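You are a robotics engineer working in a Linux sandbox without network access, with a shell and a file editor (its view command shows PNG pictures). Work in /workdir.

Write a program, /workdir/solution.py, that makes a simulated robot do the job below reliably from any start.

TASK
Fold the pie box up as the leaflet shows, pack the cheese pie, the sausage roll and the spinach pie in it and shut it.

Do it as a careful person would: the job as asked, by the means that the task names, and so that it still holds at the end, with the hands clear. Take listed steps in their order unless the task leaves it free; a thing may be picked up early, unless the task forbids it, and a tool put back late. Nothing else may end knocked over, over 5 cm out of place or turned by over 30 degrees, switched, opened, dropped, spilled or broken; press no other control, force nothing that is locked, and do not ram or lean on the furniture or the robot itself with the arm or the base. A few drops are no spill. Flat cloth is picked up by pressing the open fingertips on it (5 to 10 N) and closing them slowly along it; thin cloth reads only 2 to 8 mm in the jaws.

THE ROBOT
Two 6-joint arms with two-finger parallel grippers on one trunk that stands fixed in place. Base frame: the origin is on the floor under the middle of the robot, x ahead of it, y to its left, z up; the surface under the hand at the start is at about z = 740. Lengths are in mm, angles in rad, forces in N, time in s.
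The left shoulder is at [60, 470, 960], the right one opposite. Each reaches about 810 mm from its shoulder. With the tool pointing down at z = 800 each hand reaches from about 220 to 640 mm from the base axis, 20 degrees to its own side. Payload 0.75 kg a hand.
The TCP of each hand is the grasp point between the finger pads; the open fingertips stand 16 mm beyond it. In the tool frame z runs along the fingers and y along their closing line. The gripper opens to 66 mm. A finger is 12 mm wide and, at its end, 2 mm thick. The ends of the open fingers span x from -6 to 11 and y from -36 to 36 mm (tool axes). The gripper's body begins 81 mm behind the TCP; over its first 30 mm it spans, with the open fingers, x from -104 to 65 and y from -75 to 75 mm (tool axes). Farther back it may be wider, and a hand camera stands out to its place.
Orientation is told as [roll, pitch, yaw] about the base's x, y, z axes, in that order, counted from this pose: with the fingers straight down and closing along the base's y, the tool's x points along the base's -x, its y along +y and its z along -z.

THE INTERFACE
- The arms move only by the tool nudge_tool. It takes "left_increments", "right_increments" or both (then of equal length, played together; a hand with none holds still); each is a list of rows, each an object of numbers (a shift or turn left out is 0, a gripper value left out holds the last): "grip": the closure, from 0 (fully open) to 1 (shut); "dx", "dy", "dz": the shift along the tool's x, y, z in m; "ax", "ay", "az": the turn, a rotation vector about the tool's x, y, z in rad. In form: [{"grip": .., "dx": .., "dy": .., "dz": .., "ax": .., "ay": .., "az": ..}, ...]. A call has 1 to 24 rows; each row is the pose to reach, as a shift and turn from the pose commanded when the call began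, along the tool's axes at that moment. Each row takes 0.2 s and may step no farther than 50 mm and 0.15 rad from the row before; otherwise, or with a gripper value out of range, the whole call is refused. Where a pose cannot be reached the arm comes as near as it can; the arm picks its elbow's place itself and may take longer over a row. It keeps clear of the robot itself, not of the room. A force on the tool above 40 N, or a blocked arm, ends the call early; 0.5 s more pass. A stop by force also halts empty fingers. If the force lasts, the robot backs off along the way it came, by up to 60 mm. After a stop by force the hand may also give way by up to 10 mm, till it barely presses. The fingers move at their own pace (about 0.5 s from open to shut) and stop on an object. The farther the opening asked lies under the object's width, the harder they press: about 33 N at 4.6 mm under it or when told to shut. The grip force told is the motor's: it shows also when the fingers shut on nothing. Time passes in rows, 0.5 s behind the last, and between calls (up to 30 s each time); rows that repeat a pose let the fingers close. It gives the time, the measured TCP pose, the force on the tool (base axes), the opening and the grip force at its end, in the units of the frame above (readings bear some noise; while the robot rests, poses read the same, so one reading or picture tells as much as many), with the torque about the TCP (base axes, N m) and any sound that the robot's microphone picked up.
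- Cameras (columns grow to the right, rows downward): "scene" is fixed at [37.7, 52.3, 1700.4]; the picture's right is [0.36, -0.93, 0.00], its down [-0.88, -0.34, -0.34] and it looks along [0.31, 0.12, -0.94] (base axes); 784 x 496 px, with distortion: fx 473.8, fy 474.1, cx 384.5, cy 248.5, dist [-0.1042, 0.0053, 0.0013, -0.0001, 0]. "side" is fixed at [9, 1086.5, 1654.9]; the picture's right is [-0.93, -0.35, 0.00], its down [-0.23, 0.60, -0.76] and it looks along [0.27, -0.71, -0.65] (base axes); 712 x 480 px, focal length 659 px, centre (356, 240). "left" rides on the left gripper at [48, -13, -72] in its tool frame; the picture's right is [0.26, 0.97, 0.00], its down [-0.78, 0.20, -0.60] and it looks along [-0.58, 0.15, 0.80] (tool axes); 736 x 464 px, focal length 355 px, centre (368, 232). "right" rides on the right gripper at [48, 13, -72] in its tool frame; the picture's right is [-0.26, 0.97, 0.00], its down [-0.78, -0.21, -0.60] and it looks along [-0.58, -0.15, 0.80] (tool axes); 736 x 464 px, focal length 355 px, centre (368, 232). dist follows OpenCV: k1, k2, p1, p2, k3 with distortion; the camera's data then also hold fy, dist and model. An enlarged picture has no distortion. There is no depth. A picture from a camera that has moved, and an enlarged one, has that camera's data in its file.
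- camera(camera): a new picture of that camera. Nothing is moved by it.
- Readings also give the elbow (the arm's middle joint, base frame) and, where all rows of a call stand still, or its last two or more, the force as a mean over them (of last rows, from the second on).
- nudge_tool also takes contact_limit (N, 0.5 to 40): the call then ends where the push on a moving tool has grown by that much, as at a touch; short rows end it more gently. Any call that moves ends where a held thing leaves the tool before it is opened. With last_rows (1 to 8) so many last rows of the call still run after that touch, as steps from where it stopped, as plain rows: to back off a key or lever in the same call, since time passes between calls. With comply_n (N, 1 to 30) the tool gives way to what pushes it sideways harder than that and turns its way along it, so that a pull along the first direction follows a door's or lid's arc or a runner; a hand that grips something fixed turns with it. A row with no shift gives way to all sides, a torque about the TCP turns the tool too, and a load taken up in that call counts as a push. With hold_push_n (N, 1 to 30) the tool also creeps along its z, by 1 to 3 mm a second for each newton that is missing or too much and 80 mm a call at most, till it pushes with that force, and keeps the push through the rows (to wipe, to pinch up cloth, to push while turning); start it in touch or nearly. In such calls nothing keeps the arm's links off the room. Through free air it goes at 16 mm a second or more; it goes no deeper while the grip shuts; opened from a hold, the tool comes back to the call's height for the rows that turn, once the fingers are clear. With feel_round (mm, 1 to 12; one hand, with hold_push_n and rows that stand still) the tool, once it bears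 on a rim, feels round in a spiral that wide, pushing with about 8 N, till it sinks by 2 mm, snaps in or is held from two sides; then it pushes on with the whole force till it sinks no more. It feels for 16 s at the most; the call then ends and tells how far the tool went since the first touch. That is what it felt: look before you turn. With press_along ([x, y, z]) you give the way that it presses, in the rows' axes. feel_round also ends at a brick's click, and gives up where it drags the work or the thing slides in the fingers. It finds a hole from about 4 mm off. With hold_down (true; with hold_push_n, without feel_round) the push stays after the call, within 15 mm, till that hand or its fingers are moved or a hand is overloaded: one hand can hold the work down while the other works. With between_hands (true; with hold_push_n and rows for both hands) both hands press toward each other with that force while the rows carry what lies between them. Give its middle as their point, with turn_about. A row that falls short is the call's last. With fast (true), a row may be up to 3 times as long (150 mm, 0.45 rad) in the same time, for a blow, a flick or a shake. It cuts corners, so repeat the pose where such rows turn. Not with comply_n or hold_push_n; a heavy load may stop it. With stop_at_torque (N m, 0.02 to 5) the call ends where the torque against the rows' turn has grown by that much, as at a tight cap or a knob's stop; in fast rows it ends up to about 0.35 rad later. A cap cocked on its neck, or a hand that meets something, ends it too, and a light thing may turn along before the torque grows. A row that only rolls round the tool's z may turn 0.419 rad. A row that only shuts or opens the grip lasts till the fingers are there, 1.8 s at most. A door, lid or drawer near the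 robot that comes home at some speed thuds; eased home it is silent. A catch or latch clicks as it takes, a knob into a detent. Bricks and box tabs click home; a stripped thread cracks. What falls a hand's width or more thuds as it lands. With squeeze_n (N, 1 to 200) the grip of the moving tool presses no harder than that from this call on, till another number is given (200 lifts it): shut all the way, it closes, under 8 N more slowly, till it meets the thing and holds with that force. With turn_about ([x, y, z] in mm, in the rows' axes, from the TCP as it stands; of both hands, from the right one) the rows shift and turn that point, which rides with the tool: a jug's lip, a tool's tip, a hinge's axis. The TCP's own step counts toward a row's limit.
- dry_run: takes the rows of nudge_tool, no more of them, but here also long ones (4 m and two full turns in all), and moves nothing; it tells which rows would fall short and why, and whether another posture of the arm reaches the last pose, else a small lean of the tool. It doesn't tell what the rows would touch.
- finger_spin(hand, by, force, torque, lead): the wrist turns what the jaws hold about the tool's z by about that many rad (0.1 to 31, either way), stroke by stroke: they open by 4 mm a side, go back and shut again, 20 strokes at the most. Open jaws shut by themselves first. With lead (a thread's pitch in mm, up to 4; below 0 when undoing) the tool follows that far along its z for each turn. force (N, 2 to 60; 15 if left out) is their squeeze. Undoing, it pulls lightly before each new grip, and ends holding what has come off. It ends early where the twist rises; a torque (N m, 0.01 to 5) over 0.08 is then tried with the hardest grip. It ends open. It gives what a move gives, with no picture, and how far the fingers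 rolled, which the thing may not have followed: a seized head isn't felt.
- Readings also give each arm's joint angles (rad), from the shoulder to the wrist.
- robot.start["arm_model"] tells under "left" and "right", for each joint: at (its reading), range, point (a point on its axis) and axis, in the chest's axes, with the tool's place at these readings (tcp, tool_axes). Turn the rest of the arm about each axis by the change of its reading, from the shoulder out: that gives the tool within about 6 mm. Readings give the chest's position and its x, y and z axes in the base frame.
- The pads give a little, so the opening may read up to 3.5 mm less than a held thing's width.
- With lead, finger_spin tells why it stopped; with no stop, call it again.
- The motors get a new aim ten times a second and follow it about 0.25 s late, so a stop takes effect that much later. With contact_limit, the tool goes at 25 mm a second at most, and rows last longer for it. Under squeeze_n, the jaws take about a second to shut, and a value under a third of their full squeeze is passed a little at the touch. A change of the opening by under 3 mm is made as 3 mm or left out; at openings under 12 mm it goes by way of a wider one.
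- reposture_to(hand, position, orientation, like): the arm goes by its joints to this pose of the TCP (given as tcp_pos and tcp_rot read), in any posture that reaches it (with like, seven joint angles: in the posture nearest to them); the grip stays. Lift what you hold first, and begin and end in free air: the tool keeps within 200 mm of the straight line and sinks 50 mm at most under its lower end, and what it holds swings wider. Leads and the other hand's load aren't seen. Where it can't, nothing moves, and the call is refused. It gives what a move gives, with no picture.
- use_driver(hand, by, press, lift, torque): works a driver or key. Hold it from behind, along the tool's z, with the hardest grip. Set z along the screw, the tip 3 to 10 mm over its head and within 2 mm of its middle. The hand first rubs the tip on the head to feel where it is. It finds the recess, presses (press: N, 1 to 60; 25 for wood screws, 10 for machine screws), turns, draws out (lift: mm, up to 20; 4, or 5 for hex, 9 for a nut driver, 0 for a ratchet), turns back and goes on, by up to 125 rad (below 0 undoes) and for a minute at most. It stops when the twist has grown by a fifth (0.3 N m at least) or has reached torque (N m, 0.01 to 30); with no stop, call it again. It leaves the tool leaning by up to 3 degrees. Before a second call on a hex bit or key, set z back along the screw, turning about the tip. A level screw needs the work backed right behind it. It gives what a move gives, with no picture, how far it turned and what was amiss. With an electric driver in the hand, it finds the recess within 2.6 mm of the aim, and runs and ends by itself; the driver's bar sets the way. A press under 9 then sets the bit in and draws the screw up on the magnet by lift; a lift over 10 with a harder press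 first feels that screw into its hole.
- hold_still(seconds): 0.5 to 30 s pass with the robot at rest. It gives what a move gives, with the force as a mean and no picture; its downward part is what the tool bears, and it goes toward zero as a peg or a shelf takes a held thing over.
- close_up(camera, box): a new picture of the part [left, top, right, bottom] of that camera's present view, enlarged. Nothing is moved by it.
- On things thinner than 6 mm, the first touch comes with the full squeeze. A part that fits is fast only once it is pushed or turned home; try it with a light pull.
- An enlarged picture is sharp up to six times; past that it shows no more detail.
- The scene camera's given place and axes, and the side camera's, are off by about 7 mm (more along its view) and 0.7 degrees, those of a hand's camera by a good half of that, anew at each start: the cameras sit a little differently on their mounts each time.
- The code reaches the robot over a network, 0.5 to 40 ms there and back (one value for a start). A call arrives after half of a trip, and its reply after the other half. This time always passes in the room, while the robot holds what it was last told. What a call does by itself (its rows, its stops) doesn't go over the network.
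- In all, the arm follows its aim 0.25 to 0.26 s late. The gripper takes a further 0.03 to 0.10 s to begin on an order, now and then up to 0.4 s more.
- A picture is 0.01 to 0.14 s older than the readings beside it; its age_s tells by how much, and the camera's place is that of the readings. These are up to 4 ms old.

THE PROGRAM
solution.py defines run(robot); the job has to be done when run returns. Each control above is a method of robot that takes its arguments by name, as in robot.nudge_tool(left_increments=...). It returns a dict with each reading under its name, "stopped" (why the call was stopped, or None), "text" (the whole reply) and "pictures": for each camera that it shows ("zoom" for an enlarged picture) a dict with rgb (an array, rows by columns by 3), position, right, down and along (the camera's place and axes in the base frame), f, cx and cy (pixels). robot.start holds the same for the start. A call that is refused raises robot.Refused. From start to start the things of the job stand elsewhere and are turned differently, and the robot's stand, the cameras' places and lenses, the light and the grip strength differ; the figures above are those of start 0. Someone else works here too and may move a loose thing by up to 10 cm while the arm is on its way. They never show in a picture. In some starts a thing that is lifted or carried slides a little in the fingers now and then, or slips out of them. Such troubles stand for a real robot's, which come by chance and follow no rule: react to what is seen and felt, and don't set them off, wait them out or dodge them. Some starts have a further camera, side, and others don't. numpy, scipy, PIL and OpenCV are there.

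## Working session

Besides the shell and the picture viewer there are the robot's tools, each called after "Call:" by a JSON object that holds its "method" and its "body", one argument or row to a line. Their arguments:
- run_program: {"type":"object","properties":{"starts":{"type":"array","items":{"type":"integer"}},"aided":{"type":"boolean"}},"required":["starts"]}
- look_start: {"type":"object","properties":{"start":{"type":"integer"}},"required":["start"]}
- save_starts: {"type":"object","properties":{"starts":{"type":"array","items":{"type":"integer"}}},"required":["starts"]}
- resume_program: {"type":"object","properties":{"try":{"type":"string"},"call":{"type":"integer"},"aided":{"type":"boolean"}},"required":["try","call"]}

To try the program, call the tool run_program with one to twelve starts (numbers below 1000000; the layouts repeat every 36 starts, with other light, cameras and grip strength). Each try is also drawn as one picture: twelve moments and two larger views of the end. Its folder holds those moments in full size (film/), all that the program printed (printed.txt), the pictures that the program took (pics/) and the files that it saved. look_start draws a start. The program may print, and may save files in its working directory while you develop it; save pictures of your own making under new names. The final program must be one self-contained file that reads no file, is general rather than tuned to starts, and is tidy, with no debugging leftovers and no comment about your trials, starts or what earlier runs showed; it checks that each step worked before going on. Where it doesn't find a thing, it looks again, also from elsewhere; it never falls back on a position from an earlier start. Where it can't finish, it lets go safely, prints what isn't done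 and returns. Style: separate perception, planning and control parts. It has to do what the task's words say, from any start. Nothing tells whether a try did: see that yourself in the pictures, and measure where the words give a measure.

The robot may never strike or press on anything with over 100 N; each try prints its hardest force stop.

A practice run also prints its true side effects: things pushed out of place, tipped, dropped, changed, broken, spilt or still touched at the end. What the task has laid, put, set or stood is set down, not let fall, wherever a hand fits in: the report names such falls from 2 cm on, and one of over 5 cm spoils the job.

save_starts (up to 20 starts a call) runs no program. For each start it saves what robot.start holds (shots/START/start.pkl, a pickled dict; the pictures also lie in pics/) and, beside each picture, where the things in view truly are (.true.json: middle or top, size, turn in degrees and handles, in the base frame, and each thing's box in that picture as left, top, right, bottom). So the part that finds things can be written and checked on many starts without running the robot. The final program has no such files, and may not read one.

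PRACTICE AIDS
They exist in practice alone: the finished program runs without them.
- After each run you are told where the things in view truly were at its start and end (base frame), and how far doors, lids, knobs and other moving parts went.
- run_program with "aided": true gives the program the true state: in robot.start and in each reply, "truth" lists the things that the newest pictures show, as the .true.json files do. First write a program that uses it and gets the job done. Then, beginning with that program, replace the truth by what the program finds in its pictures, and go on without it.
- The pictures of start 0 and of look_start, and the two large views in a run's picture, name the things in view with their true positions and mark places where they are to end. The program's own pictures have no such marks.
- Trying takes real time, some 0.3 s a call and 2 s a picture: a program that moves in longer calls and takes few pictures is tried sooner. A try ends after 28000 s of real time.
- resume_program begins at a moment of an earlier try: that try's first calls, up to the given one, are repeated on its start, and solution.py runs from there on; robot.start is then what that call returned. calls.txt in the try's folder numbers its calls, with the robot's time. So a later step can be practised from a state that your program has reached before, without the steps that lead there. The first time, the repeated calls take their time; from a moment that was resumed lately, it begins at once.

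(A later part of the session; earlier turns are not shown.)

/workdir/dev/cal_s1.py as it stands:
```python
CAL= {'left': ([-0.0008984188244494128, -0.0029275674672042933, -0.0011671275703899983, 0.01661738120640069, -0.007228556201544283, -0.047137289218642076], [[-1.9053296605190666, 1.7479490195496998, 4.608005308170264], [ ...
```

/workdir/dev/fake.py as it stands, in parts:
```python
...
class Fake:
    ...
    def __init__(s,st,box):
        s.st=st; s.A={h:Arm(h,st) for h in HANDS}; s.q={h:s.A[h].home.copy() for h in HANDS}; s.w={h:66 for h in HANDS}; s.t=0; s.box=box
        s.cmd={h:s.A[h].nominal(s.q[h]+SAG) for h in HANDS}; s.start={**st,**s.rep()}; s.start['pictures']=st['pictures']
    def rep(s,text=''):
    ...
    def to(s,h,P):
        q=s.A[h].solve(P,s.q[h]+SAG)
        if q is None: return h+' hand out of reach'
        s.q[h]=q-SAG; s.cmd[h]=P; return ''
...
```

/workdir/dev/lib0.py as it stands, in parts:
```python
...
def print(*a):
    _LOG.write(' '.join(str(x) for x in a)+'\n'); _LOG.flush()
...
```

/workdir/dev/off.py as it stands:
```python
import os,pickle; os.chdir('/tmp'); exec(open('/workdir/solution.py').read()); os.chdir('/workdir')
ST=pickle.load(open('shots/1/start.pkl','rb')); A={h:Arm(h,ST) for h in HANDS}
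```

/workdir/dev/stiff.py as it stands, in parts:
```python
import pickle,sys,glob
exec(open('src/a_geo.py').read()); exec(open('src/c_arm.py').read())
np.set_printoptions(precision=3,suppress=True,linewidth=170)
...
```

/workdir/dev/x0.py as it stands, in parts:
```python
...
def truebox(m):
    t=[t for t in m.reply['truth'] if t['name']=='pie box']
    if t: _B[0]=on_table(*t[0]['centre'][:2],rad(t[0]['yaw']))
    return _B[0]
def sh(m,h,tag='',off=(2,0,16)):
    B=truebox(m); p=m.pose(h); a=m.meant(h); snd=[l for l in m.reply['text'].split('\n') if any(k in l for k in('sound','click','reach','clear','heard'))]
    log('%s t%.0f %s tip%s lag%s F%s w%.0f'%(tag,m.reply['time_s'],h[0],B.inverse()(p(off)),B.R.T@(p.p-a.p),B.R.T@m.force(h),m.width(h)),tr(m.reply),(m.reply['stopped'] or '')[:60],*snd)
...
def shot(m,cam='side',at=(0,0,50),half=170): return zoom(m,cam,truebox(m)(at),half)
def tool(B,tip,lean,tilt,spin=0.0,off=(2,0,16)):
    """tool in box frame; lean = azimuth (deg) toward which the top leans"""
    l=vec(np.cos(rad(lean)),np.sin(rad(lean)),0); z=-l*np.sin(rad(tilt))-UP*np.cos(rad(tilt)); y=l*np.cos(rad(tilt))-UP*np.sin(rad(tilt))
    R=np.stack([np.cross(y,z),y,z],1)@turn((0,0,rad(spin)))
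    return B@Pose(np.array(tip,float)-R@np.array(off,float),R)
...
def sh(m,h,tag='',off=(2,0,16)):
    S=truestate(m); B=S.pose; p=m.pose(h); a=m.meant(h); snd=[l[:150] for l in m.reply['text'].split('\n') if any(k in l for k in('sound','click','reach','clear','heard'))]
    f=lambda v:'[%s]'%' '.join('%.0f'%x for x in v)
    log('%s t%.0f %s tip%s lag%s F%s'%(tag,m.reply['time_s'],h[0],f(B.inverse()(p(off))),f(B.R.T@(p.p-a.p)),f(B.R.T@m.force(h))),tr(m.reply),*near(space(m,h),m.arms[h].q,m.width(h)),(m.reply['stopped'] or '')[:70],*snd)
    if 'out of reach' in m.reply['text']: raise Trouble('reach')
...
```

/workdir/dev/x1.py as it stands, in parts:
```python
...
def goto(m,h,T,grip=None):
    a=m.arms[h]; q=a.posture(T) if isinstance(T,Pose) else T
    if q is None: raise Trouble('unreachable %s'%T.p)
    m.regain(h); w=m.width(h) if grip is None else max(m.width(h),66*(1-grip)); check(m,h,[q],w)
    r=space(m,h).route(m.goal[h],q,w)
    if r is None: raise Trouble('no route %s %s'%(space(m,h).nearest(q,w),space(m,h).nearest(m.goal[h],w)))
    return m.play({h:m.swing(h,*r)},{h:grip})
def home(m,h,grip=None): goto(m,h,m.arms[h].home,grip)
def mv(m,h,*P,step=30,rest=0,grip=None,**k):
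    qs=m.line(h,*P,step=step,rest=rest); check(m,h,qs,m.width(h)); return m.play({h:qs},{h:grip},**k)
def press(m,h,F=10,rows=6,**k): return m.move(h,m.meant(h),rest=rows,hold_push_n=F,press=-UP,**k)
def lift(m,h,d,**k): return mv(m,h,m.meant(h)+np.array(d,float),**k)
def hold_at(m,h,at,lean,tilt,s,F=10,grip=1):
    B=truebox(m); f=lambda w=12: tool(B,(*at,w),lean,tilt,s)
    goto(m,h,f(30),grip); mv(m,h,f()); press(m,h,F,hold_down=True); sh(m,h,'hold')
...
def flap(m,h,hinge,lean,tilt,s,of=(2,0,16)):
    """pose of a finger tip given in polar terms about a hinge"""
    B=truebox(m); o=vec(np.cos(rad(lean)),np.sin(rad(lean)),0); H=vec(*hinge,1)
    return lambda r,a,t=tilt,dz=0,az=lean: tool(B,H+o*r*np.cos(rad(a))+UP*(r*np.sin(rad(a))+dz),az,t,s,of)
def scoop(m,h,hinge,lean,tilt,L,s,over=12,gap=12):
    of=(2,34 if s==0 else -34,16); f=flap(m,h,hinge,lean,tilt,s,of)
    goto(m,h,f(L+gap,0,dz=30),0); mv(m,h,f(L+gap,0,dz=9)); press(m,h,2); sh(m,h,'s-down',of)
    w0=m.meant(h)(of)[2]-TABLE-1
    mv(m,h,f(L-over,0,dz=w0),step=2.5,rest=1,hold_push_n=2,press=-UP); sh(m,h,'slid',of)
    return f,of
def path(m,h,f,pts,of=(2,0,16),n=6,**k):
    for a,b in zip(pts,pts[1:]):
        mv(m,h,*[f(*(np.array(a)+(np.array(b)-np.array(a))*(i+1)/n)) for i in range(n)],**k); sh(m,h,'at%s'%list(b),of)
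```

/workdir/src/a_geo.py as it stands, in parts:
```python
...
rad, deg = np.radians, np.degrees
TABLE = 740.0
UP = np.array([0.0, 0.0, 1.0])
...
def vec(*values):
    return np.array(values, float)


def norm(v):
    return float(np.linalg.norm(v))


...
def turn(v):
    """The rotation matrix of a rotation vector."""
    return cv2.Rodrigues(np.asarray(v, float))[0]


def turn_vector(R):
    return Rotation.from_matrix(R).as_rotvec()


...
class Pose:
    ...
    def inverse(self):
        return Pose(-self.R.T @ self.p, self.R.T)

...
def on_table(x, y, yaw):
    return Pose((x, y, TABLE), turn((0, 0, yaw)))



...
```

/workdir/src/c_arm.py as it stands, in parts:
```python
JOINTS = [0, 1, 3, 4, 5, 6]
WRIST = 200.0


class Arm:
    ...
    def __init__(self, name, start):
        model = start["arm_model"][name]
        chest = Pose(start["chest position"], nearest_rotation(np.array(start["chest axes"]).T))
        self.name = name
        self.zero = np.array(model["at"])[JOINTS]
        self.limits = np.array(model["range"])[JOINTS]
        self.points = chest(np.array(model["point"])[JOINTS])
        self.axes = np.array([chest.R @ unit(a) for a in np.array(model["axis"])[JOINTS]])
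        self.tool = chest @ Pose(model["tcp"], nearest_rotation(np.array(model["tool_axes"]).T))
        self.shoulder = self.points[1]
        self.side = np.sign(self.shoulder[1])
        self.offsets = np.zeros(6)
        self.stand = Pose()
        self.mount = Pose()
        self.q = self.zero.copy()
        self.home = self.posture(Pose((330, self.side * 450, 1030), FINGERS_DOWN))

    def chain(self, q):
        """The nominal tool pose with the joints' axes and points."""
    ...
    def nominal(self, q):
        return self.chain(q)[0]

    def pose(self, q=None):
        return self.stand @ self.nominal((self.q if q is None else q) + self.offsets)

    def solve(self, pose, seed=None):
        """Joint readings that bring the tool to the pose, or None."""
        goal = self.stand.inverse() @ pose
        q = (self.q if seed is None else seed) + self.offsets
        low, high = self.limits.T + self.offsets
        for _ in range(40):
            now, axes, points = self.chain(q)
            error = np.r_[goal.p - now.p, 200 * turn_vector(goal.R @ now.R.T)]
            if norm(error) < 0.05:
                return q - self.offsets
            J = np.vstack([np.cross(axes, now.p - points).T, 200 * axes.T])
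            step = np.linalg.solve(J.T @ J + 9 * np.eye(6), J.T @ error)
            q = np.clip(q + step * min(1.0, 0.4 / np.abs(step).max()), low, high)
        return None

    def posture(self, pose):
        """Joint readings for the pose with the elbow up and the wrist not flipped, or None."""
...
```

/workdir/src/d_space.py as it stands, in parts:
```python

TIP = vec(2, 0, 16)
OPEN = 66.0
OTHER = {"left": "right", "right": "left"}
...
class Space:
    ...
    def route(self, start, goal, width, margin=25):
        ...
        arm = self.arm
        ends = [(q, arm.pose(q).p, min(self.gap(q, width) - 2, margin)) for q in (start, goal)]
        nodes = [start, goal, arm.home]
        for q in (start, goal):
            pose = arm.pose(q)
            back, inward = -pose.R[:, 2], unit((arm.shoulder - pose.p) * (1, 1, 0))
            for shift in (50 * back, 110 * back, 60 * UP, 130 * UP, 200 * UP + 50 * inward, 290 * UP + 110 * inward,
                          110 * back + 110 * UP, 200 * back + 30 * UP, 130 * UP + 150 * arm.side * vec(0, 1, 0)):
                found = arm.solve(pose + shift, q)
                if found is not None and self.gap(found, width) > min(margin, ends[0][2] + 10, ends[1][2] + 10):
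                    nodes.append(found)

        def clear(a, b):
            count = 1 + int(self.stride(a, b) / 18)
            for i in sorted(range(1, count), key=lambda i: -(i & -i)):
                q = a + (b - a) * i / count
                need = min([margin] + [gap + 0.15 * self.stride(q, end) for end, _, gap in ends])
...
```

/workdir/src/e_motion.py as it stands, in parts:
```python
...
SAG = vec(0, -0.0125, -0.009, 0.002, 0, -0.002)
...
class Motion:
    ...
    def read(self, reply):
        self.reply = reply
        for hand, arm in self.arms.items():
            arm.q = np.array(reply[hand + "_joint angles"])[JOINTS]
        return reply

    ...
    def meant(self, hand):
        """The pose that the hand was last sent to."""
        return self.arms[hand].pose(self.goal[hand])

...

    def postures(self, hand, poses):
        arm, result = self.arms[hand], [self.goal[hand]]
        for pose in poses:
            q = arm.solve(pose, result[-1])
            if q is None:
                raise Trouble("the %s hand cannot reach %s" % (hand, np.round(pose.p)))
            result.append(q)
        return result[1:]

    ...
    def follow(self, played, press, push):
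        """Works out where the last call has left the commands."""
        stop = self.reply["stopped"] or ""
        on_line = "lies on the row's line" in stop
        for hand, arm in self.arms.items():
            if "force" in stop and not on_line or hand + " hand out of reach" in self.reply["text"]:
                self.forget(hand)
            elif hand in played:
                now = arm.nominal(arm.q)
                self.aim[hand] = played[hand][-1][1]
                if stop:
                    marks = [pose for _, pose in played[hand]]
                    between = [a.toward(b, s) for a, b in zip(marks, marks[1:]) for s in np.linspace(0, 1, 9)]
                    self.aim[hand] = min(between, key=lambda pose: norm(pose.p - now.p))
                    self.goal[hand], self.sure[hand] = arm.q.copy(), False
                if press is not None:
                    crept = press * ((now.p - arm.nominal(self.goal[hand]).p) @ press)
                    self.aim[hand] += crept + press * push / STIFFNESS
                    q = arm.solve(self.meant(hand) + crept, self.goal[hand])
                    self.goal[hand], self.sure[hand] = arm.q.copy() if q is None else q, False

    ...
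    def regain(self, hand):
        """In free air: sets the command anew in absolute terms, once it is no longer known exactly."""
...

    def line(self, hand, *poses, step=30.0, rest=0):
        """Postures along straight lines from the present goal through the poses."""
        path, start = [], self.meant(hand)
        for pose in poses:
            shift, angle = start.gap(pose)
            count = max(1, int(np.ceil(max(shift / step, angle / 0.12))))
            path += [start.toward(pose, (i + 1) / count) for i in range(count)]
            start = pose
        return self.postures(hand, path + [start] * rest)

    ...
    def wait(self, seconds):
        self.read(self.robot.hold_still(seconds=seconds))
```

```bash
cd /workdir; for d in runs/00[6-9]* runs/01[0-5]*; do echo == $d; [ -f $d/log.txt ] && grep -c . $d/log.txt; done 2>/dev/null | paste - - ; for r in 012 013; do d=$(ls -d runs/${r}*|head -1); echo $d; awk '/^def run/,0' $d/solution.py | cut -c1-260| head -50; cut -c1-170 $d/log.txt | head -30; done
```

```text
== runs/006_start1	30
== runs/007_start1	41
== runs/008_start1	38
== runs/009_start1	69
== runs/010_start1	40
== runs/011_start1	27
== runs/012_start1	22
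== runs/013_start1	25
== runs/014_start1	25
== runs/015_start1	0
== runs/015_start10	0
runs/012_start1
def run(robot):
    b=Bot(robot); print(list(robot.start)); W,B=boxframe(robot.start)
    rel(b,'left',[0,0,40]); rel(b,'right',[0,0,60])
    Rl=frame([0,0,-1],-B[:,0])
    b.go(left=tipat(W(-160,-88,70),Rl),grip={'left':1},hold=2)
    b.go(left=tipat(W(-160,-88,18),Rl))
    for u in (-110,-100,-90):
        b.go(left=tipat(W(u,-88,18),Rl),step=8); sh(b,'left','nohold u%d'%u)
    b.go(left=tipat(W(-160,-88,18),Rl),step=12); sh(b,'left','back')
    W,B=boxframe(b.last)
    b.go(right=tipat(W(80,-30,30),b.cmd['right'][1])); hold(b,'right',8); sh(b,'right','hold')
    W,B=boxframe(b.last)
    for u in (-100,-85,-75,-65,-55):
        b.go(left=tipat(W(u,-88,18),Rl),step=10); sh(b,'left','u%d'%u)
        b.go(left=tipat(W(-130,-88,18),Rl),step=12); sh(b,'left','   back')
    b.go(left=tipat(W(-65,-88,18),Rl),step=10); sh(b,'left','again')
    b.last=robot.hold_still(seconds=20)
    b.go(left=tipat(W(-130,-88,18),Rl),step=12); sh(b,'left','   back')
    for i in range(3):
        r=robot.hold_still(seconds=20); print(tr(r))
['stopped', 'text', 'time_s', 'left_tcp_pos', 'left_tcp_rot', 'left_contact_force', 'left_wrist_torque', 'left_width', 'left_finger_force', 'left_joint angles', 'left_elb
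nohold u-110 p[291.  287.2 774.4] e[-0.1  5.7  0.4] F[-1.8  2.6  2. ] box[377, 151, 741] y-85 t0 LFE=27
nohold u-100 p[291.5 277.4 775.1] e[0.2 5.9 1.1] F[-2.2  3.8  1.2] box[377, 143, 741] y-83 t0 LFE=25
nohold u-90 p[291.2 267.7 775.5] e[-0.2  6.2  1.5] F[-2.3  2.7  1. ] box[377, 135, 741] y-82 t0 LFE=24
back p[290.8 330.4 772.1] e[ 0.6 -1.1 -1.9] F[ 3.4 -2.6 -1.4] box[377, 134, 741] y-82 t0 LFE=24
STOP stopped in row 12 (right hand): the force on the tool changed by as much as was asked; the commanded pose now lies on the row's line, as far along as the tool got
hold p[356.7  46.7 755.7] e[1.  3.2 0.2] F[-4.4 -5.7 11.8] box[379, 137, 741] y-82 t0 LFE=24
u-100 p[277.4 241.4 769.7] e[-2.5 17.6 -4.3] F[-6.1 13.5  5.8] box[387, 118, 741] y-75 t0 LFE=20
   back p[276.1 251.3 769.8] e[ 0.3 -2.2 -4.2] F[ 2.6 -3.2 -3. ] box[387, 118, 741] y-75 t0 LFE=22
u-85 p[277.7 228.8 768. ] e[-4.3 19.8 -6. ] F[-6.9 14.2  4.3] box[391, 110, 741] y-72 t0 LFE=17
   back p[276.5 252.  769. ] e[ 0.7 -1.5 -5. ] F[ 2.7 -2.9 -3.1] box[391, 110, 741] y-72 t0 LFE=22
u-75 p[279.9 218.5 768. ] e[-3.5 19.4 -6. ] F[-7.6 15.7  6. ] box[395, 104, 741] y-70 t0 LFE=18
   back p[274.7 253.3 769.5] e[-1.1 -0.2 -4.5] F[ 2.6 -3.4 -1.6] box[395, 104, 741] y-70 t0 LFE=22
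u-65 p[280.7 210.6 767.1] e[-4.1 21.4 -6.9] F[-7.8 15.6  5.4] box[398, 99, 741] y-68 t0 LFE=17
   back p[275.7 252.1 768.7] e[-0.1 -1.4 -5.3] F[ 2.7 -3.3 -2.9] box[398, 98, 741] y-68 t0 LFE=22
u-55 p[283.  197.9 767.3] e[-3.2 18.6 -6.7] F[-8.8 16.7  5.6] box[402, 91, 741] y-65 t0 LFE=17
   back p[275.5 251.8 769.9] e[-0.3 -1.7 -4.1] F[ 2.6 -3.6 -2.5] box[402, 91, 741] y-65 t0 LFE=22
again p[284.9 197.9 770. ] e[ 0.1  8.7 -4. ] F[-3.2  6.   3. ] box[402, 92, 741] y-65 t0 LFE=21
   back p[275.2 250.8 769. ] e[-0.6 -2.7 -5. ] F[ 3.2 -3.  -1.7] box[401, 92, 741] y-65 t0 LFE=22
box[401, 93, 741] y-65 t0 LFE=22
box[400, 94, 741] y-65 t0 LFE=22
box[400, 94, 741] y-65 t0 LFE=22
runs/013_start1
def run(robot):
    b=Bot(robot); W,B=boxframe(robot.start)
    rel(b,'left',[0,0,40]); rel(b,'right',[0,0,60])
    th=np.radians(55)
    Rl=frame(B@[np.sin(th),0,-np.cos(th)],-B[:,0])
    b.go(left=tipat(W(-170,-85,70),Rl),grip={'left':1},hold=2)
    b.go(left=tipat(W(-170,-85,14),Rl))
    def at(a,r=32): 
        a=np.radians(a); return tipat(W(-88.5-r*np.cos(a)-3,-85,r*np.sin(a)+1),Rl)
    for a in (22,40,60,75,90):
        b.go(left=at(a),step=8); sh(b,'left','nohold a%d'%a)
    W,B=boxframe(b.last)
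    b.go(left=at(22),step=8); sh(b,'left','back')
    b.go(right=tipat(W(80,-30,30),b.cmd['right'][1])); hold(b,'right',8); sh(b,'right','hold')
    W,B=boxframe(b.last)
    for a in (60,75,90,105,120,135,150):
        b.play({'left':[at(x) for x in np.linspace(a-40,a,6)]}); sh(b,'left','a%d'%a)
        b.play({'left':[at(x) for x in np.linspace(a-10,max(22,a-90),6)]}); sh(b,'left','   back')
    for i in range(3):
        r=robot.hold_still(seconds=20); print(tr(r))
nohold a22 p[299.3 307.  765.2] e[5.6 1.2 3. ] F[0.4 0.5 1.5] box[378, 170, 741] y-88 t0 LFE=30
nohold a40 p[296.8 302.1 769.9] e[ 3.   1.4 -0.8] F[ 1.6  1.5 -4.6] box[377, 168, 741] y-87 t0 LFE=35
nohold a60 p[297.4 293.9 777.7] e[ 3.5  1.8 -0.2] F[ 1.2  0.  -3.7] box[377, 161, 741] y-86 t0 LFE=39
nohold a75 p[296.8 285.5 780.4] e[ 2.8  1.1 -0.7] F[ 2.1  0.4 -3.1] box[376, 151, 741] y-84 t0 LFE=37
nohold a90 p[296.1 278.7 781.9] e[ 1.9  2.6 -0.3] F[ 2.   0.2 -3.1] box[375, 144, 741] y-83 t0 LFE=36
back p[284.8 267.9 765.7] e[7.2 0.9 3.5] F[2.8 0.3 1.3] box[374, 139, 741] y-81 t0 LFE=30
STOP stopped in row 8 (right hand): the force on the tool changed by as much as was asked; the commanded pose now lies on the row's line, as far along as the tool got
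hold p[350.8  55.3 755. ] e[ 1.2  2.8 -5.8] F[-3.7 -5.2  8.4] box[376, 141, 741] y-81 t0 LFE=31
a60 p[284.  250.5 779.3] e[7.  3.5 1.4] F[ 1.2  1.  -4. ] box[377, 142, 741] y-81 t0 LFE=58
   back p[281.4 260.  766.5] e[ 6.5 -0.5  4.3] F[-0.8 -0.7  1.3] box[377, 142, 741] y-81 t0 LFE=41
a75 p[281.7 243.4 781.3] e[3.5 4.  0.2] F[-0.3  1.9 -3.4] box[377, 143, 741] y-81 t0 LFE=70
   back p[281.8 261.2 766.5] e[6.9 0.7 4.3] F[ 0.6 -0.7  1.6] box[377, 143, 741] y-81 t0 LFE=41
a90 p[281.  236.2 781.1] e[ 1.5  5.  -1.1] F[-1.3  3.1 -3.6] box[377, 143, 741] y-81 t0 LFE=84
   back p[283.1 259.7 766.3] e[ 8.2 -0.8  4.1] F[ 1.4 -1.1  1.5] box[378, 144, 741] y-81 t0 LFE=43
a105 p[283.7 227.6 781.4] e[2.9 4.6 0.3] F[-1.2  2.4 -0.5] box[378, 144, 741] y-81 t0 LFE=102
   back p[282.6 259.3 767.7] e[ 7.7 -1.2  5.5] F[ 1.  -0.7  1.2] box[378, 144, 741] y-81 t0 LFE=49
a120 p[287.5 219.2 781.5] e[5.5 3.8 3.6] F[-2.5  2.2  2.6] box[378, 144, 741] y-81 t0 LFE=117
   back p[284.  256.6 771. ] e[ 8.8 -2.   4.8] F[ 0.6 -1.1  0.7] box[378, 144, 741] y-81 t0 LFE=58
a135 p[288.3 213.7 776.4] e[5.3 4.8 3.6] F[-2.1  1.6  3.6] box[378, 145, 741] y-81 t0 LFE=131
   back p[285.3 251.3 778. ] e[ 9.3 -2.3  5.2] F[ 1.6 -1.5  1.7] box[378, 145, 741] y-81 t0 LFE=65
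a150 p[288.  206.5 770.2] e[4.2 2.7 4. ] F[-0.8  1.6  3.1] box[378, 145, 741] y-81 t0 LFE=148
   back p[285.8 245.6 782.5] e[ 8.8 -1.4  4.6] F[ 0.7 -1.7  0.7] box[378, 145, 741] y-81 t0 LFE=75
box[379, 146, 741] y-81 t0 LFE=75
box[379, 146, 741] y-81 t0 LFE=75
box[379, 147, 741] y-81 t0 LFE=75
```

```bash
cd /workdir; for r in 010 011; do d=$(ls -d runs/${r}*|head -1); echo $d; awk '/^def run/,0' $d/solution.py | cut -c1-220| head -26; cut -c1-130 $d/log.txt | head -22; done
```

```text
runs/010_start1
def run(robot):
    b=Bot(robot); b.cmd={h:(b.cmd[h][0],R0) for h in b.cmd}
    b.go(right=([300,-300,1000],R0))
    def sync(h): b.cmd[h]=(b.read(h)[0],b.cmd[h][1])
    def test(name,R,g,d):
        W,B=boxframe(b.last if 'truth' in b.last else robot.start)
        b.go(left=tipat(W(0,20,40),R),grip={'left':g},hold=2); sh(b,'left',name)
        b.go(left=tipat(W(0,20,-15),R),step=4,contact_limit=3); sync('left'); sh(b,'left','  touch')
        ax=(R.T@[0,0,-1.]).tolist()
        b.go(left=b.cmd['left'],minrows=5,hold_push_n=8,press_along=ax); sh(b,'left','  press')
        for k in (1,1,-1,-1):
            p,_=b.cmd['left']; b.go(left=(p+k*np.array(d),R),step=3,hold_push_n=8,press_along=ax); sh(b,'left','  drag')
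        p,_=b.cmd['left']; b.go(left=(p+[0,0,50],R)); sync('left')
    robot.camera(camera='scene'); b.last=robot.hold_still(seconds=0.5)
    test('vert closed',R0,1,[0,20,0])
    test('vert open',R0,0,[0,20,0])
    z=[0,-0.5,-0.866]
    test('tilt about closing',frame(z,[1,0,0]),1,[0,20,0])
    test('tilt about x',frame(z,[0,1,0]),1,[0,20,0])
    test('tilt about x open',frame(z,[0,1,0]),0.5,[0,20,0])
vert closed p[392.3 170.5 801.4] e[-0.6  0.6  5.4] F[ 0.1 -1.5  1.8] box[371, 172, 741] y-96 t0
STOP stopped in row 13 (left hand): the force on the tool changed by as much as was asked; the commanded pose now lies on the row'
  touch p[392.9 170.  758.5] e[0. 0. 0.] F[ 2.2 -0.7  2.7] box[371, 172, 741] y-96 t0
  press p[394.6 168.7 758.4] e[ 1.7 -1.3 -0.1] F[-3.5  4.2  9.1] box[372, 170, 741] y-96 t0
  drag p[393.5 173.5 758.3] e[  0.6 -16.5  -0.2] F[ 2.7 -7.3  8.2] box[372, 175, 741] y-96 t0
  drag p[394.  192.4 758.6] e[  1.1 -17.6   0.1] F[ 2.1 -6.9  9.3] box[373, 193, 741] y-97 t0
  drag p[394.8 192.1 758.4] e[ 1.9  2.1 -0.1] F[-6.6  6.2 12. ] box[373, 193, 741] y-97 t0
  drag p[398.7 176.5 758.3] e[ 5.8  6.5 -0.2] F[-3.8  7.   9.5] box[375, 178, 741] y-94 t0
vert open p[395.4 172.6 798.9] e[-1.6 -4.   2.9] F[-1.5  1.  -1. ] box[375, 178, 741] y-94 t0
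STOP stopped in row 14 (left hand): the force on the tool changed by as much as was asked; the commanded pose now lies on the row'
  touch p[400.1 168.6 758.9] e[0. 0. 0.] F[0.5 0.  1.7] box[375, 178, 741] y-94 t0
  press p[400.7 168.4 758.7] e[ 0.6 -0.2 -0.2] F[-2.2  2.1 14.3] box[375, 178, 741] y-94 t0
  drag p[398.9 172.3 759.9] e[ -1.2 -16.3   1. ] F[ 2.8 -7.2  9.3] box[375, 180, 741] y-94 t0
  drag p[398.6 192.8 759.7] e[ -1.5 -15.8   0.8] F[ 0.9 -8.   9.5] box[375, 198, 741] y-95 t0
  drag p[399.7 192.1 759. ] e[-0.4  3.5  0.1] F[-5.8  5.2 13.1] box[375, 198, 741] y-95 t0
  drag p[403.  177.7 758.7] e[ 2.9  9.1 -0.2] F[-4.5  6.9 10.4] box[377, 185, 741] y-93 t0
tilt about closing p[400.9 181.8 806.9] e[ 3.9 -8.4 12. ] F[-0.3  0.2  1.4] box[377, 185, 741] y-93 t0
STOP stopped in row 14 (left hand): the force on the tool changed by as much as was asked; the commanded pose now lies on the row'
  touch p[399.  182.7 760.2] e[0. 0. 0.] F[-0.7 -0.2  1.8] box[378, 184, 741] y-92 t0
  press p[399.8 181.7 760.1] e[ 0.8 -1.  -0.1] F[-7.1  3.4 11.5] box[378, 183, 741] y-92 t0
  drag p[399.8 185.5 760.2] e[  0.8 -17.2   0. ] F[ 0.2 -7.2  9.4] box[379, 186, 741] y-93 t0
  drag p[400.6 205.5 760.1] e[  1.6 -17.2  -0.1] F[ 1.7 -5.7  8.6] box[379, 203, 741] y-93 t0
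runs/011_start1
def run(robot):
    b=Bot(robot); b.cmd={h:(b.cmd[h][0],R0) for h in b.cmd}; W,B=boxframe(robot.start)
    Rr=frame([0.25,0.55,-0.8],[0.9,-0.4,0]) if 0 else frame([0.25,0.55,-0.8],[-0.9,0.4,0])
    th=np.radians(20)
    Rl=frame(B@[np.sin(th),0,-np.cos(th)],-B[:,0]); off=(2,35,16)
    b.go(left=tipat(W(-160,-88,60),Rl,off),right=tipat(W(70,-30,30),Rr),grip={'left':0,'right':1},hold=2); b.show()
    hold(b,'right',18); b.show()
    b.go(left=tipat(W(-160,-88,20),Rl,off)); touch(b,'left',lim=2); b.show()
    rel(b,'left',B@[35,0,0],step=3,hold_push_n=2,press_along=down(b,'left')); b.show(); print(tr(b.last))
    look(robot,'side',W(-130,-80,10),50); robot.camera(camera='left')
    for d in ([0,0,2],[0,0,2],[0,0,2],[0,0,4],[1,0,5],[2,0,5],[4,0,6],[8,0,8],[10,0,6],[12,0,3],[12,0,0],[12,0,0],[-20,0,0],[-20,0,0],[-30,0,0]):
        rel(b,'left',B@d,step=3); sh(b,'left',str(d))
        if d in([0,0,4],[8,0,8],[-30,0,0]): look(robot,'side',W(-120,-80,20),70)
    for i in range(3):
        r=robot.hold_still(seconds=5); print(tr(r))
    b.show()
 t=3.2 | l p[298.8 310.7 836.1] e[-0.5 -2.1  9.1] a[ 0.3  0.4 -0.5] F[ 0.3 -0.6  2. ] w65.9 | r p[328.7  90.8 776.9] e[-1.8 -7.4 -
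STOP stopped in row 9 (right hand): the force on the tool changed by as much as was asked; the commanded pose now lies on the row'
 t=7.2 | l p[298.5 311.6 835.7] e[-0.8 -1.2  8.7] a[ 0.6  0.5 -0.6] F[ 0.2  0.5 -0.6] w65.9 | r p[333.5 100.8 754.2] e[ 4.2  8.5 -
STOP stopped in row 10 (left hand): the force on the tool changed by as much as was asked; the commanded pose now lies on the row'
 t=10.4 | l p[302.7 310.2 768.7] e[0. 0. 0.] a[-0.  -0.1 -0.4] F[ 2.1 -1.   1.1] w65.9 | r p[334.5 102.8 754. ] e[ 5.2 10.5 -1.2] 
 t=13.4 | l p[297.4 298.5 767. ] e[-1.6 23.1 -1.7] a[1.5 1.1 2.1] F[-5.  18.2  4.3] w66.2 | r p[341.7  98.9 754.4] e[12.4  6.6 -0.
box[377, 179, 741] y-91 t0
[0, 0, 2] p[296.8 297.8 766.7] e[-2.2 22.4 -4. ] F[-3.2 18.  -0.4] box[377, 179, 741] y-91 t0
[0, 0, 2] p[294.8 297.5 766.9] e[-4.2 22.1 -5.8] F[-2.2 16.6 -3.3] box[377, 179, 741] y-90 t0
[0, 0, 2] p[293.7 297.  768. ] e[-5.3 21.6 -6.7] F[-2.9 16.  -3.8] box[377, 179, 741] y-90 t0 LFE=1
[0, 0, 4] p[293.7 296.7 772.8] e[-5.3 21.3 -5.9] F[-2.6 16.2 -2.3] box[377, 179, 741] y-90 t0 LFE=6
[1, 0, 5] p[293.8 296.  777.2] e[-5.1 21.6 -6.5] F[-3.2 17.  -1.1] box[377, 179, 741] y-90 t0 LFE=11
[2, 0, 5] p[293.8 294.7 782.2] e[-4.9 22.3 -6.5] F[-3.5 18.3  0.3] box[377, 179, 741] y-90 t0 LFE=16
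[4, 0, 6] p[294.2 291.8 789.7] e[-4.1 23.4 -5. ] F[-4.1 18.8  5.9] box[377, 179, 741] y-90 t0 LFE=25
[8, 0, 8] p[295.1 286.4 798.3] e[-2.4 25.9 -4.4] F[-7.1 23.8 12.5] box[377, 179, 741] y-90 t0 LFE=36
STOP stopped in row 4 (left hand): the force on the tool passed its limit at 44 N (the readings are from after the stop); the comm
[10, 0, 6] p[296.6 272.  813.2] e[ 0.2 21.5  4.5] F[0.2 0.7 2.4] box[377, 179, 741] y-90 t0 LFE=58 FW=1
[12, 0, 3] p[296.  268.5 813.8] e[ 0.8 29.9  2.1] F[-2.1  6.9  6.3] box[378, 178, 741] y-89 t0 LFE=60
[12, 0, 0] p[292.7 252.5 813.3] e[-1.2 25.8  1.6] F[-2.7  2.6  0.8] box[379, 173, 741] y-89 t0 LFE=29
[12, 0, 0] p[291.8 239.8 813.7] e[-0.9 25.1  2. ] F[-2.1  3.7  1.1] box[379, 173, 741] y-89 t0 LFE=29
[-20, 0, 0] p[293.9 255.5 812. ] e[-0.9 20.9  0.3] F[ 3.7 -2.4 -1.6] box[379, 173, 741] y-89 t0 LFE=29
[-20, 0, 0] p[296.2 274.8 812.2] e[-0.6 20.3  0.5] F[ 3.  -2.9 -2.7] box[379, 173, 741] y-89 t0 LFE=29
```

```bash
cd /workdir; sed -n 44,52p runs/024_start1/calls.txt
python3 - <<'E'
s=open('/workdir/dev/x1.py').read()
a=s.index('def scoop'); b=s.index('def path')
s=s[:a]+'''def scoop(m,h,hinge,lean,tilt,L,s,over=8,gap=12,top=50,F=4,n=8):
    of=(2,34 if s==0 else -34,16); f=flap(m,h,hinge,lean,tilt,s,of); inw=-truebox(m).R@vec(np.cos(rad(lean)),np.sin(rad(lean)),0)
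    goto(m,h,f(L+gap,0,dz=30),0); mv(m,h,f(L+gap,0,dz=9)); press(m,h,2); sh(m,h,'s-down',of)
    w0=m.meant(h)(of)[2]-TABLE-1
    mv(m,h,f(L-over,0,dz=w0),step=3,rest=1,hold_push_n=2,press=-UP); sh(m,h,'slid',of)
    for a0,a1 in((0,top/2),(top/2,top)):
        T=m.meant(h); arc=lambda a:L*(1-np.cos(rad(a)))*inw+L*np.sin(rad(a))*UP
        mv(m,h,*[T+(arc(a)-arc(a0)) for a in np.linspace(a0,a1,n)],hold_push_n=F,press=inw); sh(m,h,'arc',of)
    return f,of
'''+s[b:]
open('/workdir/dev/x1.py','w').write(s)
E
cat > dev/e4.py <<'E'
def go(m):
    hold_at(m,'left',(60,42),90,20,0,F=15)
    f,of=scoop(m,'right',(-20,-58.5),-90,25,64,0,top=56)
    f=flap(m,'right',(-25,-58.5),-90,40,0,of)
    path(m,'right',f,[(75,40,30),(78,8,45)],of,n=4); m.regain('right'); sh(m,'right','regain',of)
    path(m,'right',f,[(78,8,45),(56,12,45),(48,50,45),(44,100,45),(44,135,50),(44,155,50)],of); shot(m)
    press(m,'right',5); sh(m,'right','pressed',of); m.wait(8)
    lift(m,'right',(0,0,15)); path(m,'right',f,[(44,140,50),(48,120,50),(55,70,45),(90,50,45)],of); shot(m)
    lift(m,'left',(0,0,50)); sh(m,'left')
E
./mk dev/cal_s1.py dev/x1.py dev/e4.py; python3 dev/fake.py 387 182 -14
```

```text
44 97.3 s nudge_tool
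45 98.0 s reposture_to
46 102.2 s nudge_tool
47 102.9 s reposture_to
48 107.8 s nudge_tool
49 108.5 s nudge_tool
50 110.5 s nudge_tool
51 115.9 s nudge_tool
52 116.6 s nudge_tool
arc t19 r tip[-22 -104 40] lag[-2 0 8] F[0 0 0] box(387,182,-14) 
arc t21 r tip[-23 -88 56] lag[-3 0 1] F[0 0 0] box(387,182,-14) 
TROUBLE the right hand cannot reach [331.  69. 787.]
```

```bash
cd /workdir; python3 - <<'E'
exec(open('dev/off.py').read())
a=A['right']; B=on_table(387,182,rad(-14)); of=(2,34,16)
np.set_printoptions(precision=2)
for v,w in((-135,12),(-100,35),(-58,45),(-18,18)):
  for t in (25,35,40,45,50,55):
    T=tool(B,(-25,v,w),-90,t,0,of); print(v,t,a.posture(T))
E
```

```text
-135 25 [ 1.08  0.88  1.19  0.17  0.66 -1.94]
-135 35 [ 1.06  0.8   1.4   0.43  0.37 -2.19]
-135 40 [ 1.05  0.78  1.49  0.75  0.26 -2.52]
-135 45 None
-135 50 [1.03 0.76 1.64 2.   0.25 2.51]
-135 55 [1.02 0.76 1.69 2.35 0.35 2.15]
-100 25 [ 1.09  0.98  0.91  0.13  0.83 -1.88]
-100 35 [ 1.08  0.86  1.19  0.29  0.51 -2.04]
-100 40 [ 1.07  0.83  1.3   0.47  0.37 -2.21]
-100 45 [ 1.06  0.8   1.39  0.8   0.26 -2.55]
-100 50 None
-100 55 [1.04 0.78 1.54 2.04 0.26 2.5 ]
-58 25 None
-58 35 [ 1.09  1.01  0.85  0.21  0.69 -1.93]
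-58 40 [ 1.09  0.95  1.    0.31  0.52 -2.03]
-58 45 [ 1.08  0.91  1.12  0.49  0.38 -2.21]
-58 50 [ 1.07  0.89  1.22  0.84  0.26 -2.56]
-58 55 None
-18 25 None
-18 35 None
-18 40 None
-18 45 [ 1.1   1.14  0.77  0.35  0.49 -2.05]
-18 50 [ 1.09  1.09  0.91  0.57  0.33 -2.27]
-18 55 [ 1.08  1.06  1.02  1.04  0.23 -2.74]
```

```bash
cd /workdir; python3 - <<'E'
s=open('src/c_arm.py').read()
a=s.index('    def solve(');
s=s[:a]+'''    def solve(self, pose, seed, tip=TIP, slack=0.01):
        """Joint readings that bring the tip to its place in the pose, or None.

        Joint limits and stretched or singular postures are kept off; for that the tool may turn by slack.
        """
        goal = self.stand.inverse() @ pose
        place, q = goal(tip), np.clip(seed, *self.comfort.T) + self.offsets
        low, high = self.comfort.T + self.offsets
        for _ in range(40):
            now, axes, points = self.chain(q)
            error = np.r_[place - now(tip), 20 * turn_vector(goal.R @ now.R.T)]
            J = np.vstack([np.cross(axes, now(tip) - points).T, 20 * axes.T])
            free = np.ones(6, bool)
            for _ in range(3):
                step = np.linalg.solve((J * free).T @ (J * free) + 0.3 * np.eye(6), (J * free).T @ error)
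                free &= ~((q <= low) & (step < 0) | (q >= high) & (step > 0))
            if np.abs(step).max() < 2e-4:
                break
            q = np.clip(q + step * min(1.0, 0.4 / np.abs(step).max()), low, high)
        return q - self.offsets if norm(error[:3]) < 1.5 and norm(error[3:]) < 20 * slack else None

    def posture(self, pose, tip=TIP, slack=0.01):
        """The same without a posture to start from."""
        wrist = pose.p - WRIST * pose.R[:, 2] - self.shoulder
        if norm(wrist) > 600 + 200 * slack:
            return None
        q = vec(np.arctan2(wrist[1], wrist[0]) * self.axes[0, 2], 0.3, 1.5, 0, 1.2, 0)
        now = self.nominal(q)
        tilted = turn(np.cross(now.R[:, 2], pose.R[:, 2])) @ now.R
        roll = turn_vector(tilted.T @ pose.R)[2] * np.sign(self.axes[5] @ self.tool.R[:, 2])
        for guess in [roll] + [roll - np.sign(roll) * 2 * np.pi] * int(abs(roll) > 2):
            q[5] = guess
            found = self.solve(pose, q, tip, slack)
            if found is not None:
                return found
        return None
'''
s=s.replace('''        self.points = chest(''','''        self.comfort = self.limits + (0.06, -0.06)
        self.comfort[2, 0], self.comfort[3], self.comfort[4, 0] = 0.55, (-1.7, 1.7), 0.25
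        self.points = chest(''').replace("WRIST = 200.0","WRIST = 200.0\nTIP = vec(2, 0, 16)")
open('src/c_arm.py','w').write(s)
s=open('src/d_space.py').read().replace("TIP = vec(2, 0, 16)\n","").replace("arm.solve(pose + shift, q)","arm.solve(pose + shift, q, slack=0.5)"); open('src/d_space.py','w').write(s)
s=open('src/e_motion.py').read()
s=s.replace("def postures(self, hand, poses):","def postures(self, hand, poses, tip=TIP, slack=0.3):").replace("arm.solve(pose, result[-1])","arm.solve(pose, result[-1], tip, slack)")
s=s.replace("step=30.0, rest=0):","step=30.0, rest=0, tip=TIP):").replace("path + [start] * rest)","path + [start] * rest, tip)")
s=s.replace("arm.solve(self.meant(hand) + crept, self.goal[hand])","arm.solve(self.meant(hand) + crept, self.goal[hand], slack=0.3)")
open('src/e_motion.py','w').write(s)
s=open('dev/x1.py').read()
s=s.replace("grip=None,**k):\n    qs=m.line(h,*P,step=step,rest=rest)","grip=None,tip=TIP,**k):\n    qs=m.line(h,*P,step=step,rest=rest,tip=np.array(tip,float))").replace("for i in range(n)],**k)","for i in range(n)],tip=of,**k)").replace("a.posture(T) if","a.posture(T,slack=0.25) if")
open('dev/x1.py','w').write(s)
s=open('dev/fake.py').read()
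s=s.replace("s.cmd={h:","[setattr(a,'comfort',a.limits) for a in s.A.values()]; s.cmd={h:").replace("s.A[h].solve(P,s.q[h]+SAG)","s.A[h].solve(P,s.q[h]+SAG,slack=.02)")
open('dev/fake.py','w').write(s)
E
./mk dev/cal_s1.py dev/x1.py dev/e4.py; python3 dev/fake.py 387 182 -14; python3 -c "
exec(open('dev/off.py').read()); print(A['left'].limits.round(2).tolist())"
```

```text
at[55, 70, 45] t46 r tip[-23 -80 58] lag[2 -2 5] F[0 0 0] box(387,182,-14) 
at[90, 50, 45] t48 r tip[-22 -118 76] lag[3 -2 6] F[0 0 0] box(387,182,-14) 
 t49 l tip[63 39 66] lag[3 -3 14] F[0 0 0] box(387,182,-14) 
[[-3.05, 3.05], [-1.82, 1.22], [0.03, 3.11], [-3.05, 3.05], [-1.83, 2.2], [-3.05, 3.05]]
```

Call:
{"method": "resume_program", "body": {
  "try": "runs/024_start1",
  "call": 47,
  "aided": true
}}

```text
start 1: the program ran to its end; ended at 127 s after 13 calls; force stops 0; side effects: pie box is still touched; picture: runs/025_start1/film.png
truly, at the start (base frame, mm): pie box middle [371.0, 172.0, 741.0], turned -96.0 degrees; cheese pie middle [526.0, -306.0, 754.0], turned 54.0 degrees; pie box inside top [375.0, 171.0, 742.0], turned -96.0 degrees; sausage roll middle [455.0, -255.0, 755.0], turned 54.0 degrees; spinach pie middle [383.0, -203.0, 754.0], turned 54.0 degrees; pastry tray middle [455.0, -255.0, 744.0], turned 54.0 degrees; pie box front wall middle [281.0, 181.0, 741.0], turned to 0.0 degrees (shut 90.0, open 0.0); pie box right front ear middle [271.0, 67.0, 741.0], turned to -0.0 degrees (shut 90.0, open 0.0); pie box right outer wall middle [359.0, 49.0, 741.0], turned to -0.0 degrees (shut 90.0, open 0.0); pie box right wall top middle [356.0, 15.0, 741.0], turned to 0.0 degrees (shut 90.0, open 0.0); pie box back wall middle [461.0, 163.0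, 741.0], turned to -0.0 degrees (shut 90.0, open 0.0); pie box right back ear middle [448.0, 49.0, 741.0], turned to 0.0 degrees (shut 90.0, open 0.0); pie box right inner wall middle [352.0, -18.0, 741.0], turned to 0.0 degrees (shut 90.0, open 0.0); pie box left front ear middle [294.0, 294.0, 741.0], turned to -0.0 degrees (shut 90.0, open 0.0); pie box left outer wall middle [383.0, 294.0, 741.0], turned to -0.0 degrees (shut 90.0, open 0.0); pie box left back ear middle [471.0, 277.0, 741.0], turned to 0.0 degrees (shut 90.0, open 0.0)
truly, at the end (base frame, mm): pie box middle [392.0, 183.0, 741.0], turned -16.0 degrees; cheese pie middle [526.0, -306.0, 754.0], turned 54.0 degrees; pie box inside top [393.0, 187.0, 742.0], turned -16.0 degrees; sausage roll middle [455.0, -255.0, 755.0], turned 54.0 degrees; spinach pie middle [383.0, -203.0, 754.0], turned 54.0 degrees; pie box right back ear middle [527.0, 236.0, 741.0], turned to 0.1 degrees (shut 90.0, open 0.0); pie box back wall middle [417.0, 270.0, 741.0], turned to 0.1 degrees (shut 90.0, open 0.0); pie box right outer wall middle [510.0, 148.0, 741.0], turned to 0.0 degrees (shut 90.0, open 0.0); pie box front wall middle [366.0, 96.0, 741.0], turned to 0.6 degrees (shut 90.0, open 0.0); pie box right wall top middle [543.0, 138.0, 741.0], turned to -0.0 degrees (shut 90.0, open 0.0); pie box left front ear middle [257.0, 130.0, 741.0], turned to 0.1 degrees (shut 90.0, open 0.0); pie box left outer wall middle [274.0, 217.0, 741.0], turned to 0.2 degrees (shut 90.0, open 0.0); pie box right lid wing middle [545.0, 327.0, 741.0], turned to 0.0 degrees (shut 90.0, open 0.0); pie box right inner wall middle [575.0, 129.0, 741.0], turned to -0.0 degrees (shut 90.0, open 0.0); pie box lid middle [443.0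, 355.0, 741.0], turned to -0.1 degrees (shut 90.0, open 0.0); pie box right front ear middle [477.0, 65.0, 741.0], turned to 0.1 degrees (shut 90.0, open 0.0)
truly, parts that move: pie box front wall turns from 90 (shut) to 0 (open) degrees: 0 at the start, 0 to 0.6 on the way, 0.6 at the end; pie box right front ear turns from 90 (shut) to 0 (open) degrees: -0 at the start, -0 to 0.1 on the way, 0.1 at the end; pie box right outer wall turns from 90 (shut) to 0 (open) degrees: -0 at the start, -0 to -0 on the way, 0 at the end; pie box right wall top turns from 90 (shut) to 0 (open) degrees: 0 at the start, 0 to 0 on the way, -0 at the end; pie box back wall turns from 90 (shut) to 0 (open) degrees: -0 at the start, -0 to 0.3 on the way, 0.1 at the end; pie box right back ear turns from 90 (shut) to 0 (open) degrees: 0 at the start, 0 to 0.1 on the way, 0.1 at the end; pie box right inner wall turns from 90 (shut) to 0 (open) degrees: 0 at the start, 0 to 0 on the way, -0 at the end; pie box left front ear turns from 90 (shut) to 0 (open) degrees: -0 at the start, -0 to 0.1 on the way, 0.1 at the end
```

```bash
cd /workdir; ./lg
```

```text
runs/025_start1
hold t112 l tip[60 43 3] lag[3 -1 0] F[-8 2 18] box(390,179,-14) 
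s-down t121 r tip[-23 -133 3] lag[-3 1 0] F[-2 -4 8] box(391,179,-14) 
slid t123 r tip[-15 -124 3] lag[2 -4 -0] F[-3 -12 5] box(392,183,-16) 
arc t126 r tip[-18 -102 39] lag[-0 0 6] F[-2 -9 1] box(392,183,-16) FW=0 
arc t127 r tip[-19 -74 55] lag[0 0 0] F[-1 -7 0] box(392,183,-16) FW=0  right hand out of reach, approached as far as the arm can: row 7 (row 7: joint 2 at its end (1 is at the shoulder); short by 1.0 mm and 0.0 rad)
TROUBLE reach
```

```bash
cd /workdir; python3 - <<'E'
s=open('/workdir/dev/x1.py').read()
a=s.index('def scoop'); b=s.index('def path')
s=s[:a]+'''def scoop(m,h,hinge,lean,tilt,L,s,over=6,gap=12,hs=(0,12,24,40,54),X=14,R=None):
    of=(2,34 if s==0 else -34,16); f=flap(m,h,hinge,lean,tilt,s,of); inw=-truebox(m).R@vec(np.cos(rad(lean)),np.sin(rad(lean)),0); R=R or L
    goto(m,h,f(L+gap,0,dz=30),0); mv(m,h,f(L+gap,0,dz=9)); press(m,h,2); sh(m,h,'s-down',of)
    w0=m.meant(h)(of)[2]-TABLE-1
    mv(m,h,f(L-over,0,dz=w0),step=3,rest=1,hold_push_n=2,press=-UP,tip=of); sh(m,h,'slid',of)
    T=m.meant(h); arc=lambda c:(R-np.sqrt(R*R-max(c-4,0)**2)+X*(1-np.exp(-c/14))+0.08*c)*inw+c*UP
    for c0,c1 in zip(hs,hs[1:]):
        mv(m,h,*[T+arc(c) for c in np.linspace(c0,c1,4)[1:]],tip=of); sh(m,h,'arc%d'%c1,of)
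    return f,of
'''+s[b:]
open('/workdir/dev/x1.py','w').write(s)
E
sed -i "s/hold_at(m,'left',(60,42),90,20,0,F=15)/hold_at(m,'left',(-25,47),90,30,0,F=8)/; s/(-20,-58.5),-90,25,64,0,top=56/(-30,-58.5),-90,25,64,0/; s/(-25,-58.5),-90,40,0,of/(-30,-58.5),-90,40,0,of/" dev/e4.py
./mk dev/cal_s1.py dev/x1.py dev/e4.py; python3 dev/fake.py 387 182 -14
```

```text
at[55, 70, 45] t46 r tip[-28 -80 58] lag[2 -2 5] F[0 0 0] box(387,182,-14) 
at[90, 50, 45] t48 r tip[-27 -118 76] lag[3 -2 6] F[0 0 0] box(387,182,-14) 
 t49 l tip[-27 45 61] lag[-2 -2 9] F[0 0 0] box(387,182,-14) 
```

Call:
{"method": "resume_program", "body": {
  "try": "runs/024_start1",
  "call": 47,
  "aided": true
}}

```text
start 1: the program ran to its end; ended at 156 s after 32 calls; force stops 0; side effects: none; picture: runs/026_start1/film.png
truly, at the start (base frame, mm): pie box middle [371.0, 172.0, 741.0], turned -96.0 degrees; cheese pie middle [526.0, -306.0, 754.0], turned 54.0 degrees; pie box inside top [375.0, 171.0, 742.0], turned -96.0 degrees; sausage roll middle [455.0, -255.0, 755.0], turned 54.0 degrees; spinach pie middle [383.0, -203.0, 754.0], turned 54.0 degrees; pastry tray middle [455.0, -255.0, 744.0], turned 54.0 degrees; pie box front wall middle [281.0, 181.0, 741.0], turned to 0.0 degrees (shut 90.0, open 0.0); pie box right front ear middle [271.0, 67.0, 741.0], turned to -0.0 degrees (shut 90.0, open 0.0); pie box right outer wall middle [359.0, 49.0, 741.0], turned to -0.0 degrees (shut 90.0, open 0.0); pie box right wall top middle [356.0, 15.0, 741.0], turned to 0.0 degrees (shut 90.0, open 0.0); pie box back wall middle [461.0, 163.0, 741.0], turned to -0.0 degrees (shut 90.0, open 0.0); pie box right back ear middle [448.0, 49.0, 741.0], turned to 0.0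 degrees (shut 90.0, open 0.0); pie box right inner wall middle [352.0, -18.0, 741.0], turned to 0.0 degrees (shut 90.0, open 0.0); pie box left front ear middle [294.0, 294.0, 741.0], turned to -0.0 degrees (shut 90.0, open 0.0); pie box left outer wall middle [383.0, 294.0, 741.0], turned to -0.0 degrees (shut 90.0, open 0.0); pie box left back ear middle [471.0, 277.0, 741.0], turned to 0.0 degrees (shut 90.0, open 0.0)
truly, at the end (base frame, mm): pie box middle [393.0, 184.0, 741.0], turned -14.0 degrees; cheese pie middle [526.0, -306.0, 754.0], turned 54.0 degrees; pie box inside top [394.0, 188.0, 742.0], turned -14.0 degrees; sausage roll middle [455.0, -255.0, 755.0], turned 54.0 degrees; spinach pie middle [383.0, -203.0, 754.0], turned 54.0 degrees; pie box back wall middle [415.0, 272.0, 741.0], turned to 0.0 degrees (shut 90.0, open 0.0); pie box front wall middle [371.0, 96.0, 741.0], turned to -0.0 degrees (shut 90.0, open 0.0); pie box left back ear middle [303.0, 298.0, 741.0], turned to 0.1 degrees (shut 90.0, open 0.0); pie box left front ear middle [260.0, 125.0, 741.0], turned to 0.1 degrees (shut 90.0, open 0.0); pie box left outer wall middle [273.0, 213.0, 741.0], turned to 0.0 degrees (shut 90.0, open 0.0); pie box lid middle [436.0, 358.0, 741.0], turned to -0.0 degrees (shut 90.0, open 0.0); pie box left wall top middle [240.0, 222.0, 741.0], turned to 0.6 degrees (shut 90.0, open 0.0); pie box right back ear middle [525.0, 243.0, 741.0], turned to 0.1 degrees (shut 90.0, open 0.0); pie box left lid wing middle [333.0, 385.0, 741.0], turned to 0.1 degrees (shut 90.0, open 0.0); pie box right outer wall middle [512.0, 154.0, 741.0], turned to 0.0 degrees (shut 90.0, open 0.0); pie box right front ear middle [482.0, 70.0, 741.0], turned to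 0.1 degrees (shut 90.0, open 0.0)
truly, parts that move: pie box front wall turns from 90 (shut) to 0 (open) degrees: 0 at the start, 0 to 0 on the way, -0 at the end; pie box right front ear turns from 90 (shut) to 0 (open) degrees: -0 at the start, -0 to 0.1 on the way, 0.1 at the end; pie box right outer wall turns from 90 (shut) to 0 (open) degrees: -0 at the start, -0 to -0 on the way, 0 at the end; pie box right wall top turns from 90 (shut) to 0 (open) degrees: 0 at the start, 0 to 0 on the way, 0 at the end; pie box back wall turns from 90 (shut) to 0 (open) degrees: -0 at the start, -0 to -0 on the way, 0 at the end; pie box right back ear turns from 90 (shut) to 0 (open) degrees: 0 at the start, 0 to 0.1 on the way, 0.1 at the end; pie box right inner wall turns from 90 (shut) to 0 (open) degrees: 0 at the start, 0 to 0 on the way, 0 at the end; pie box left front ear turns from 90 (shut) to 0 (open) degrees: -0 at the start, -0 to 0.1 on the way, 0.1 at the end
```

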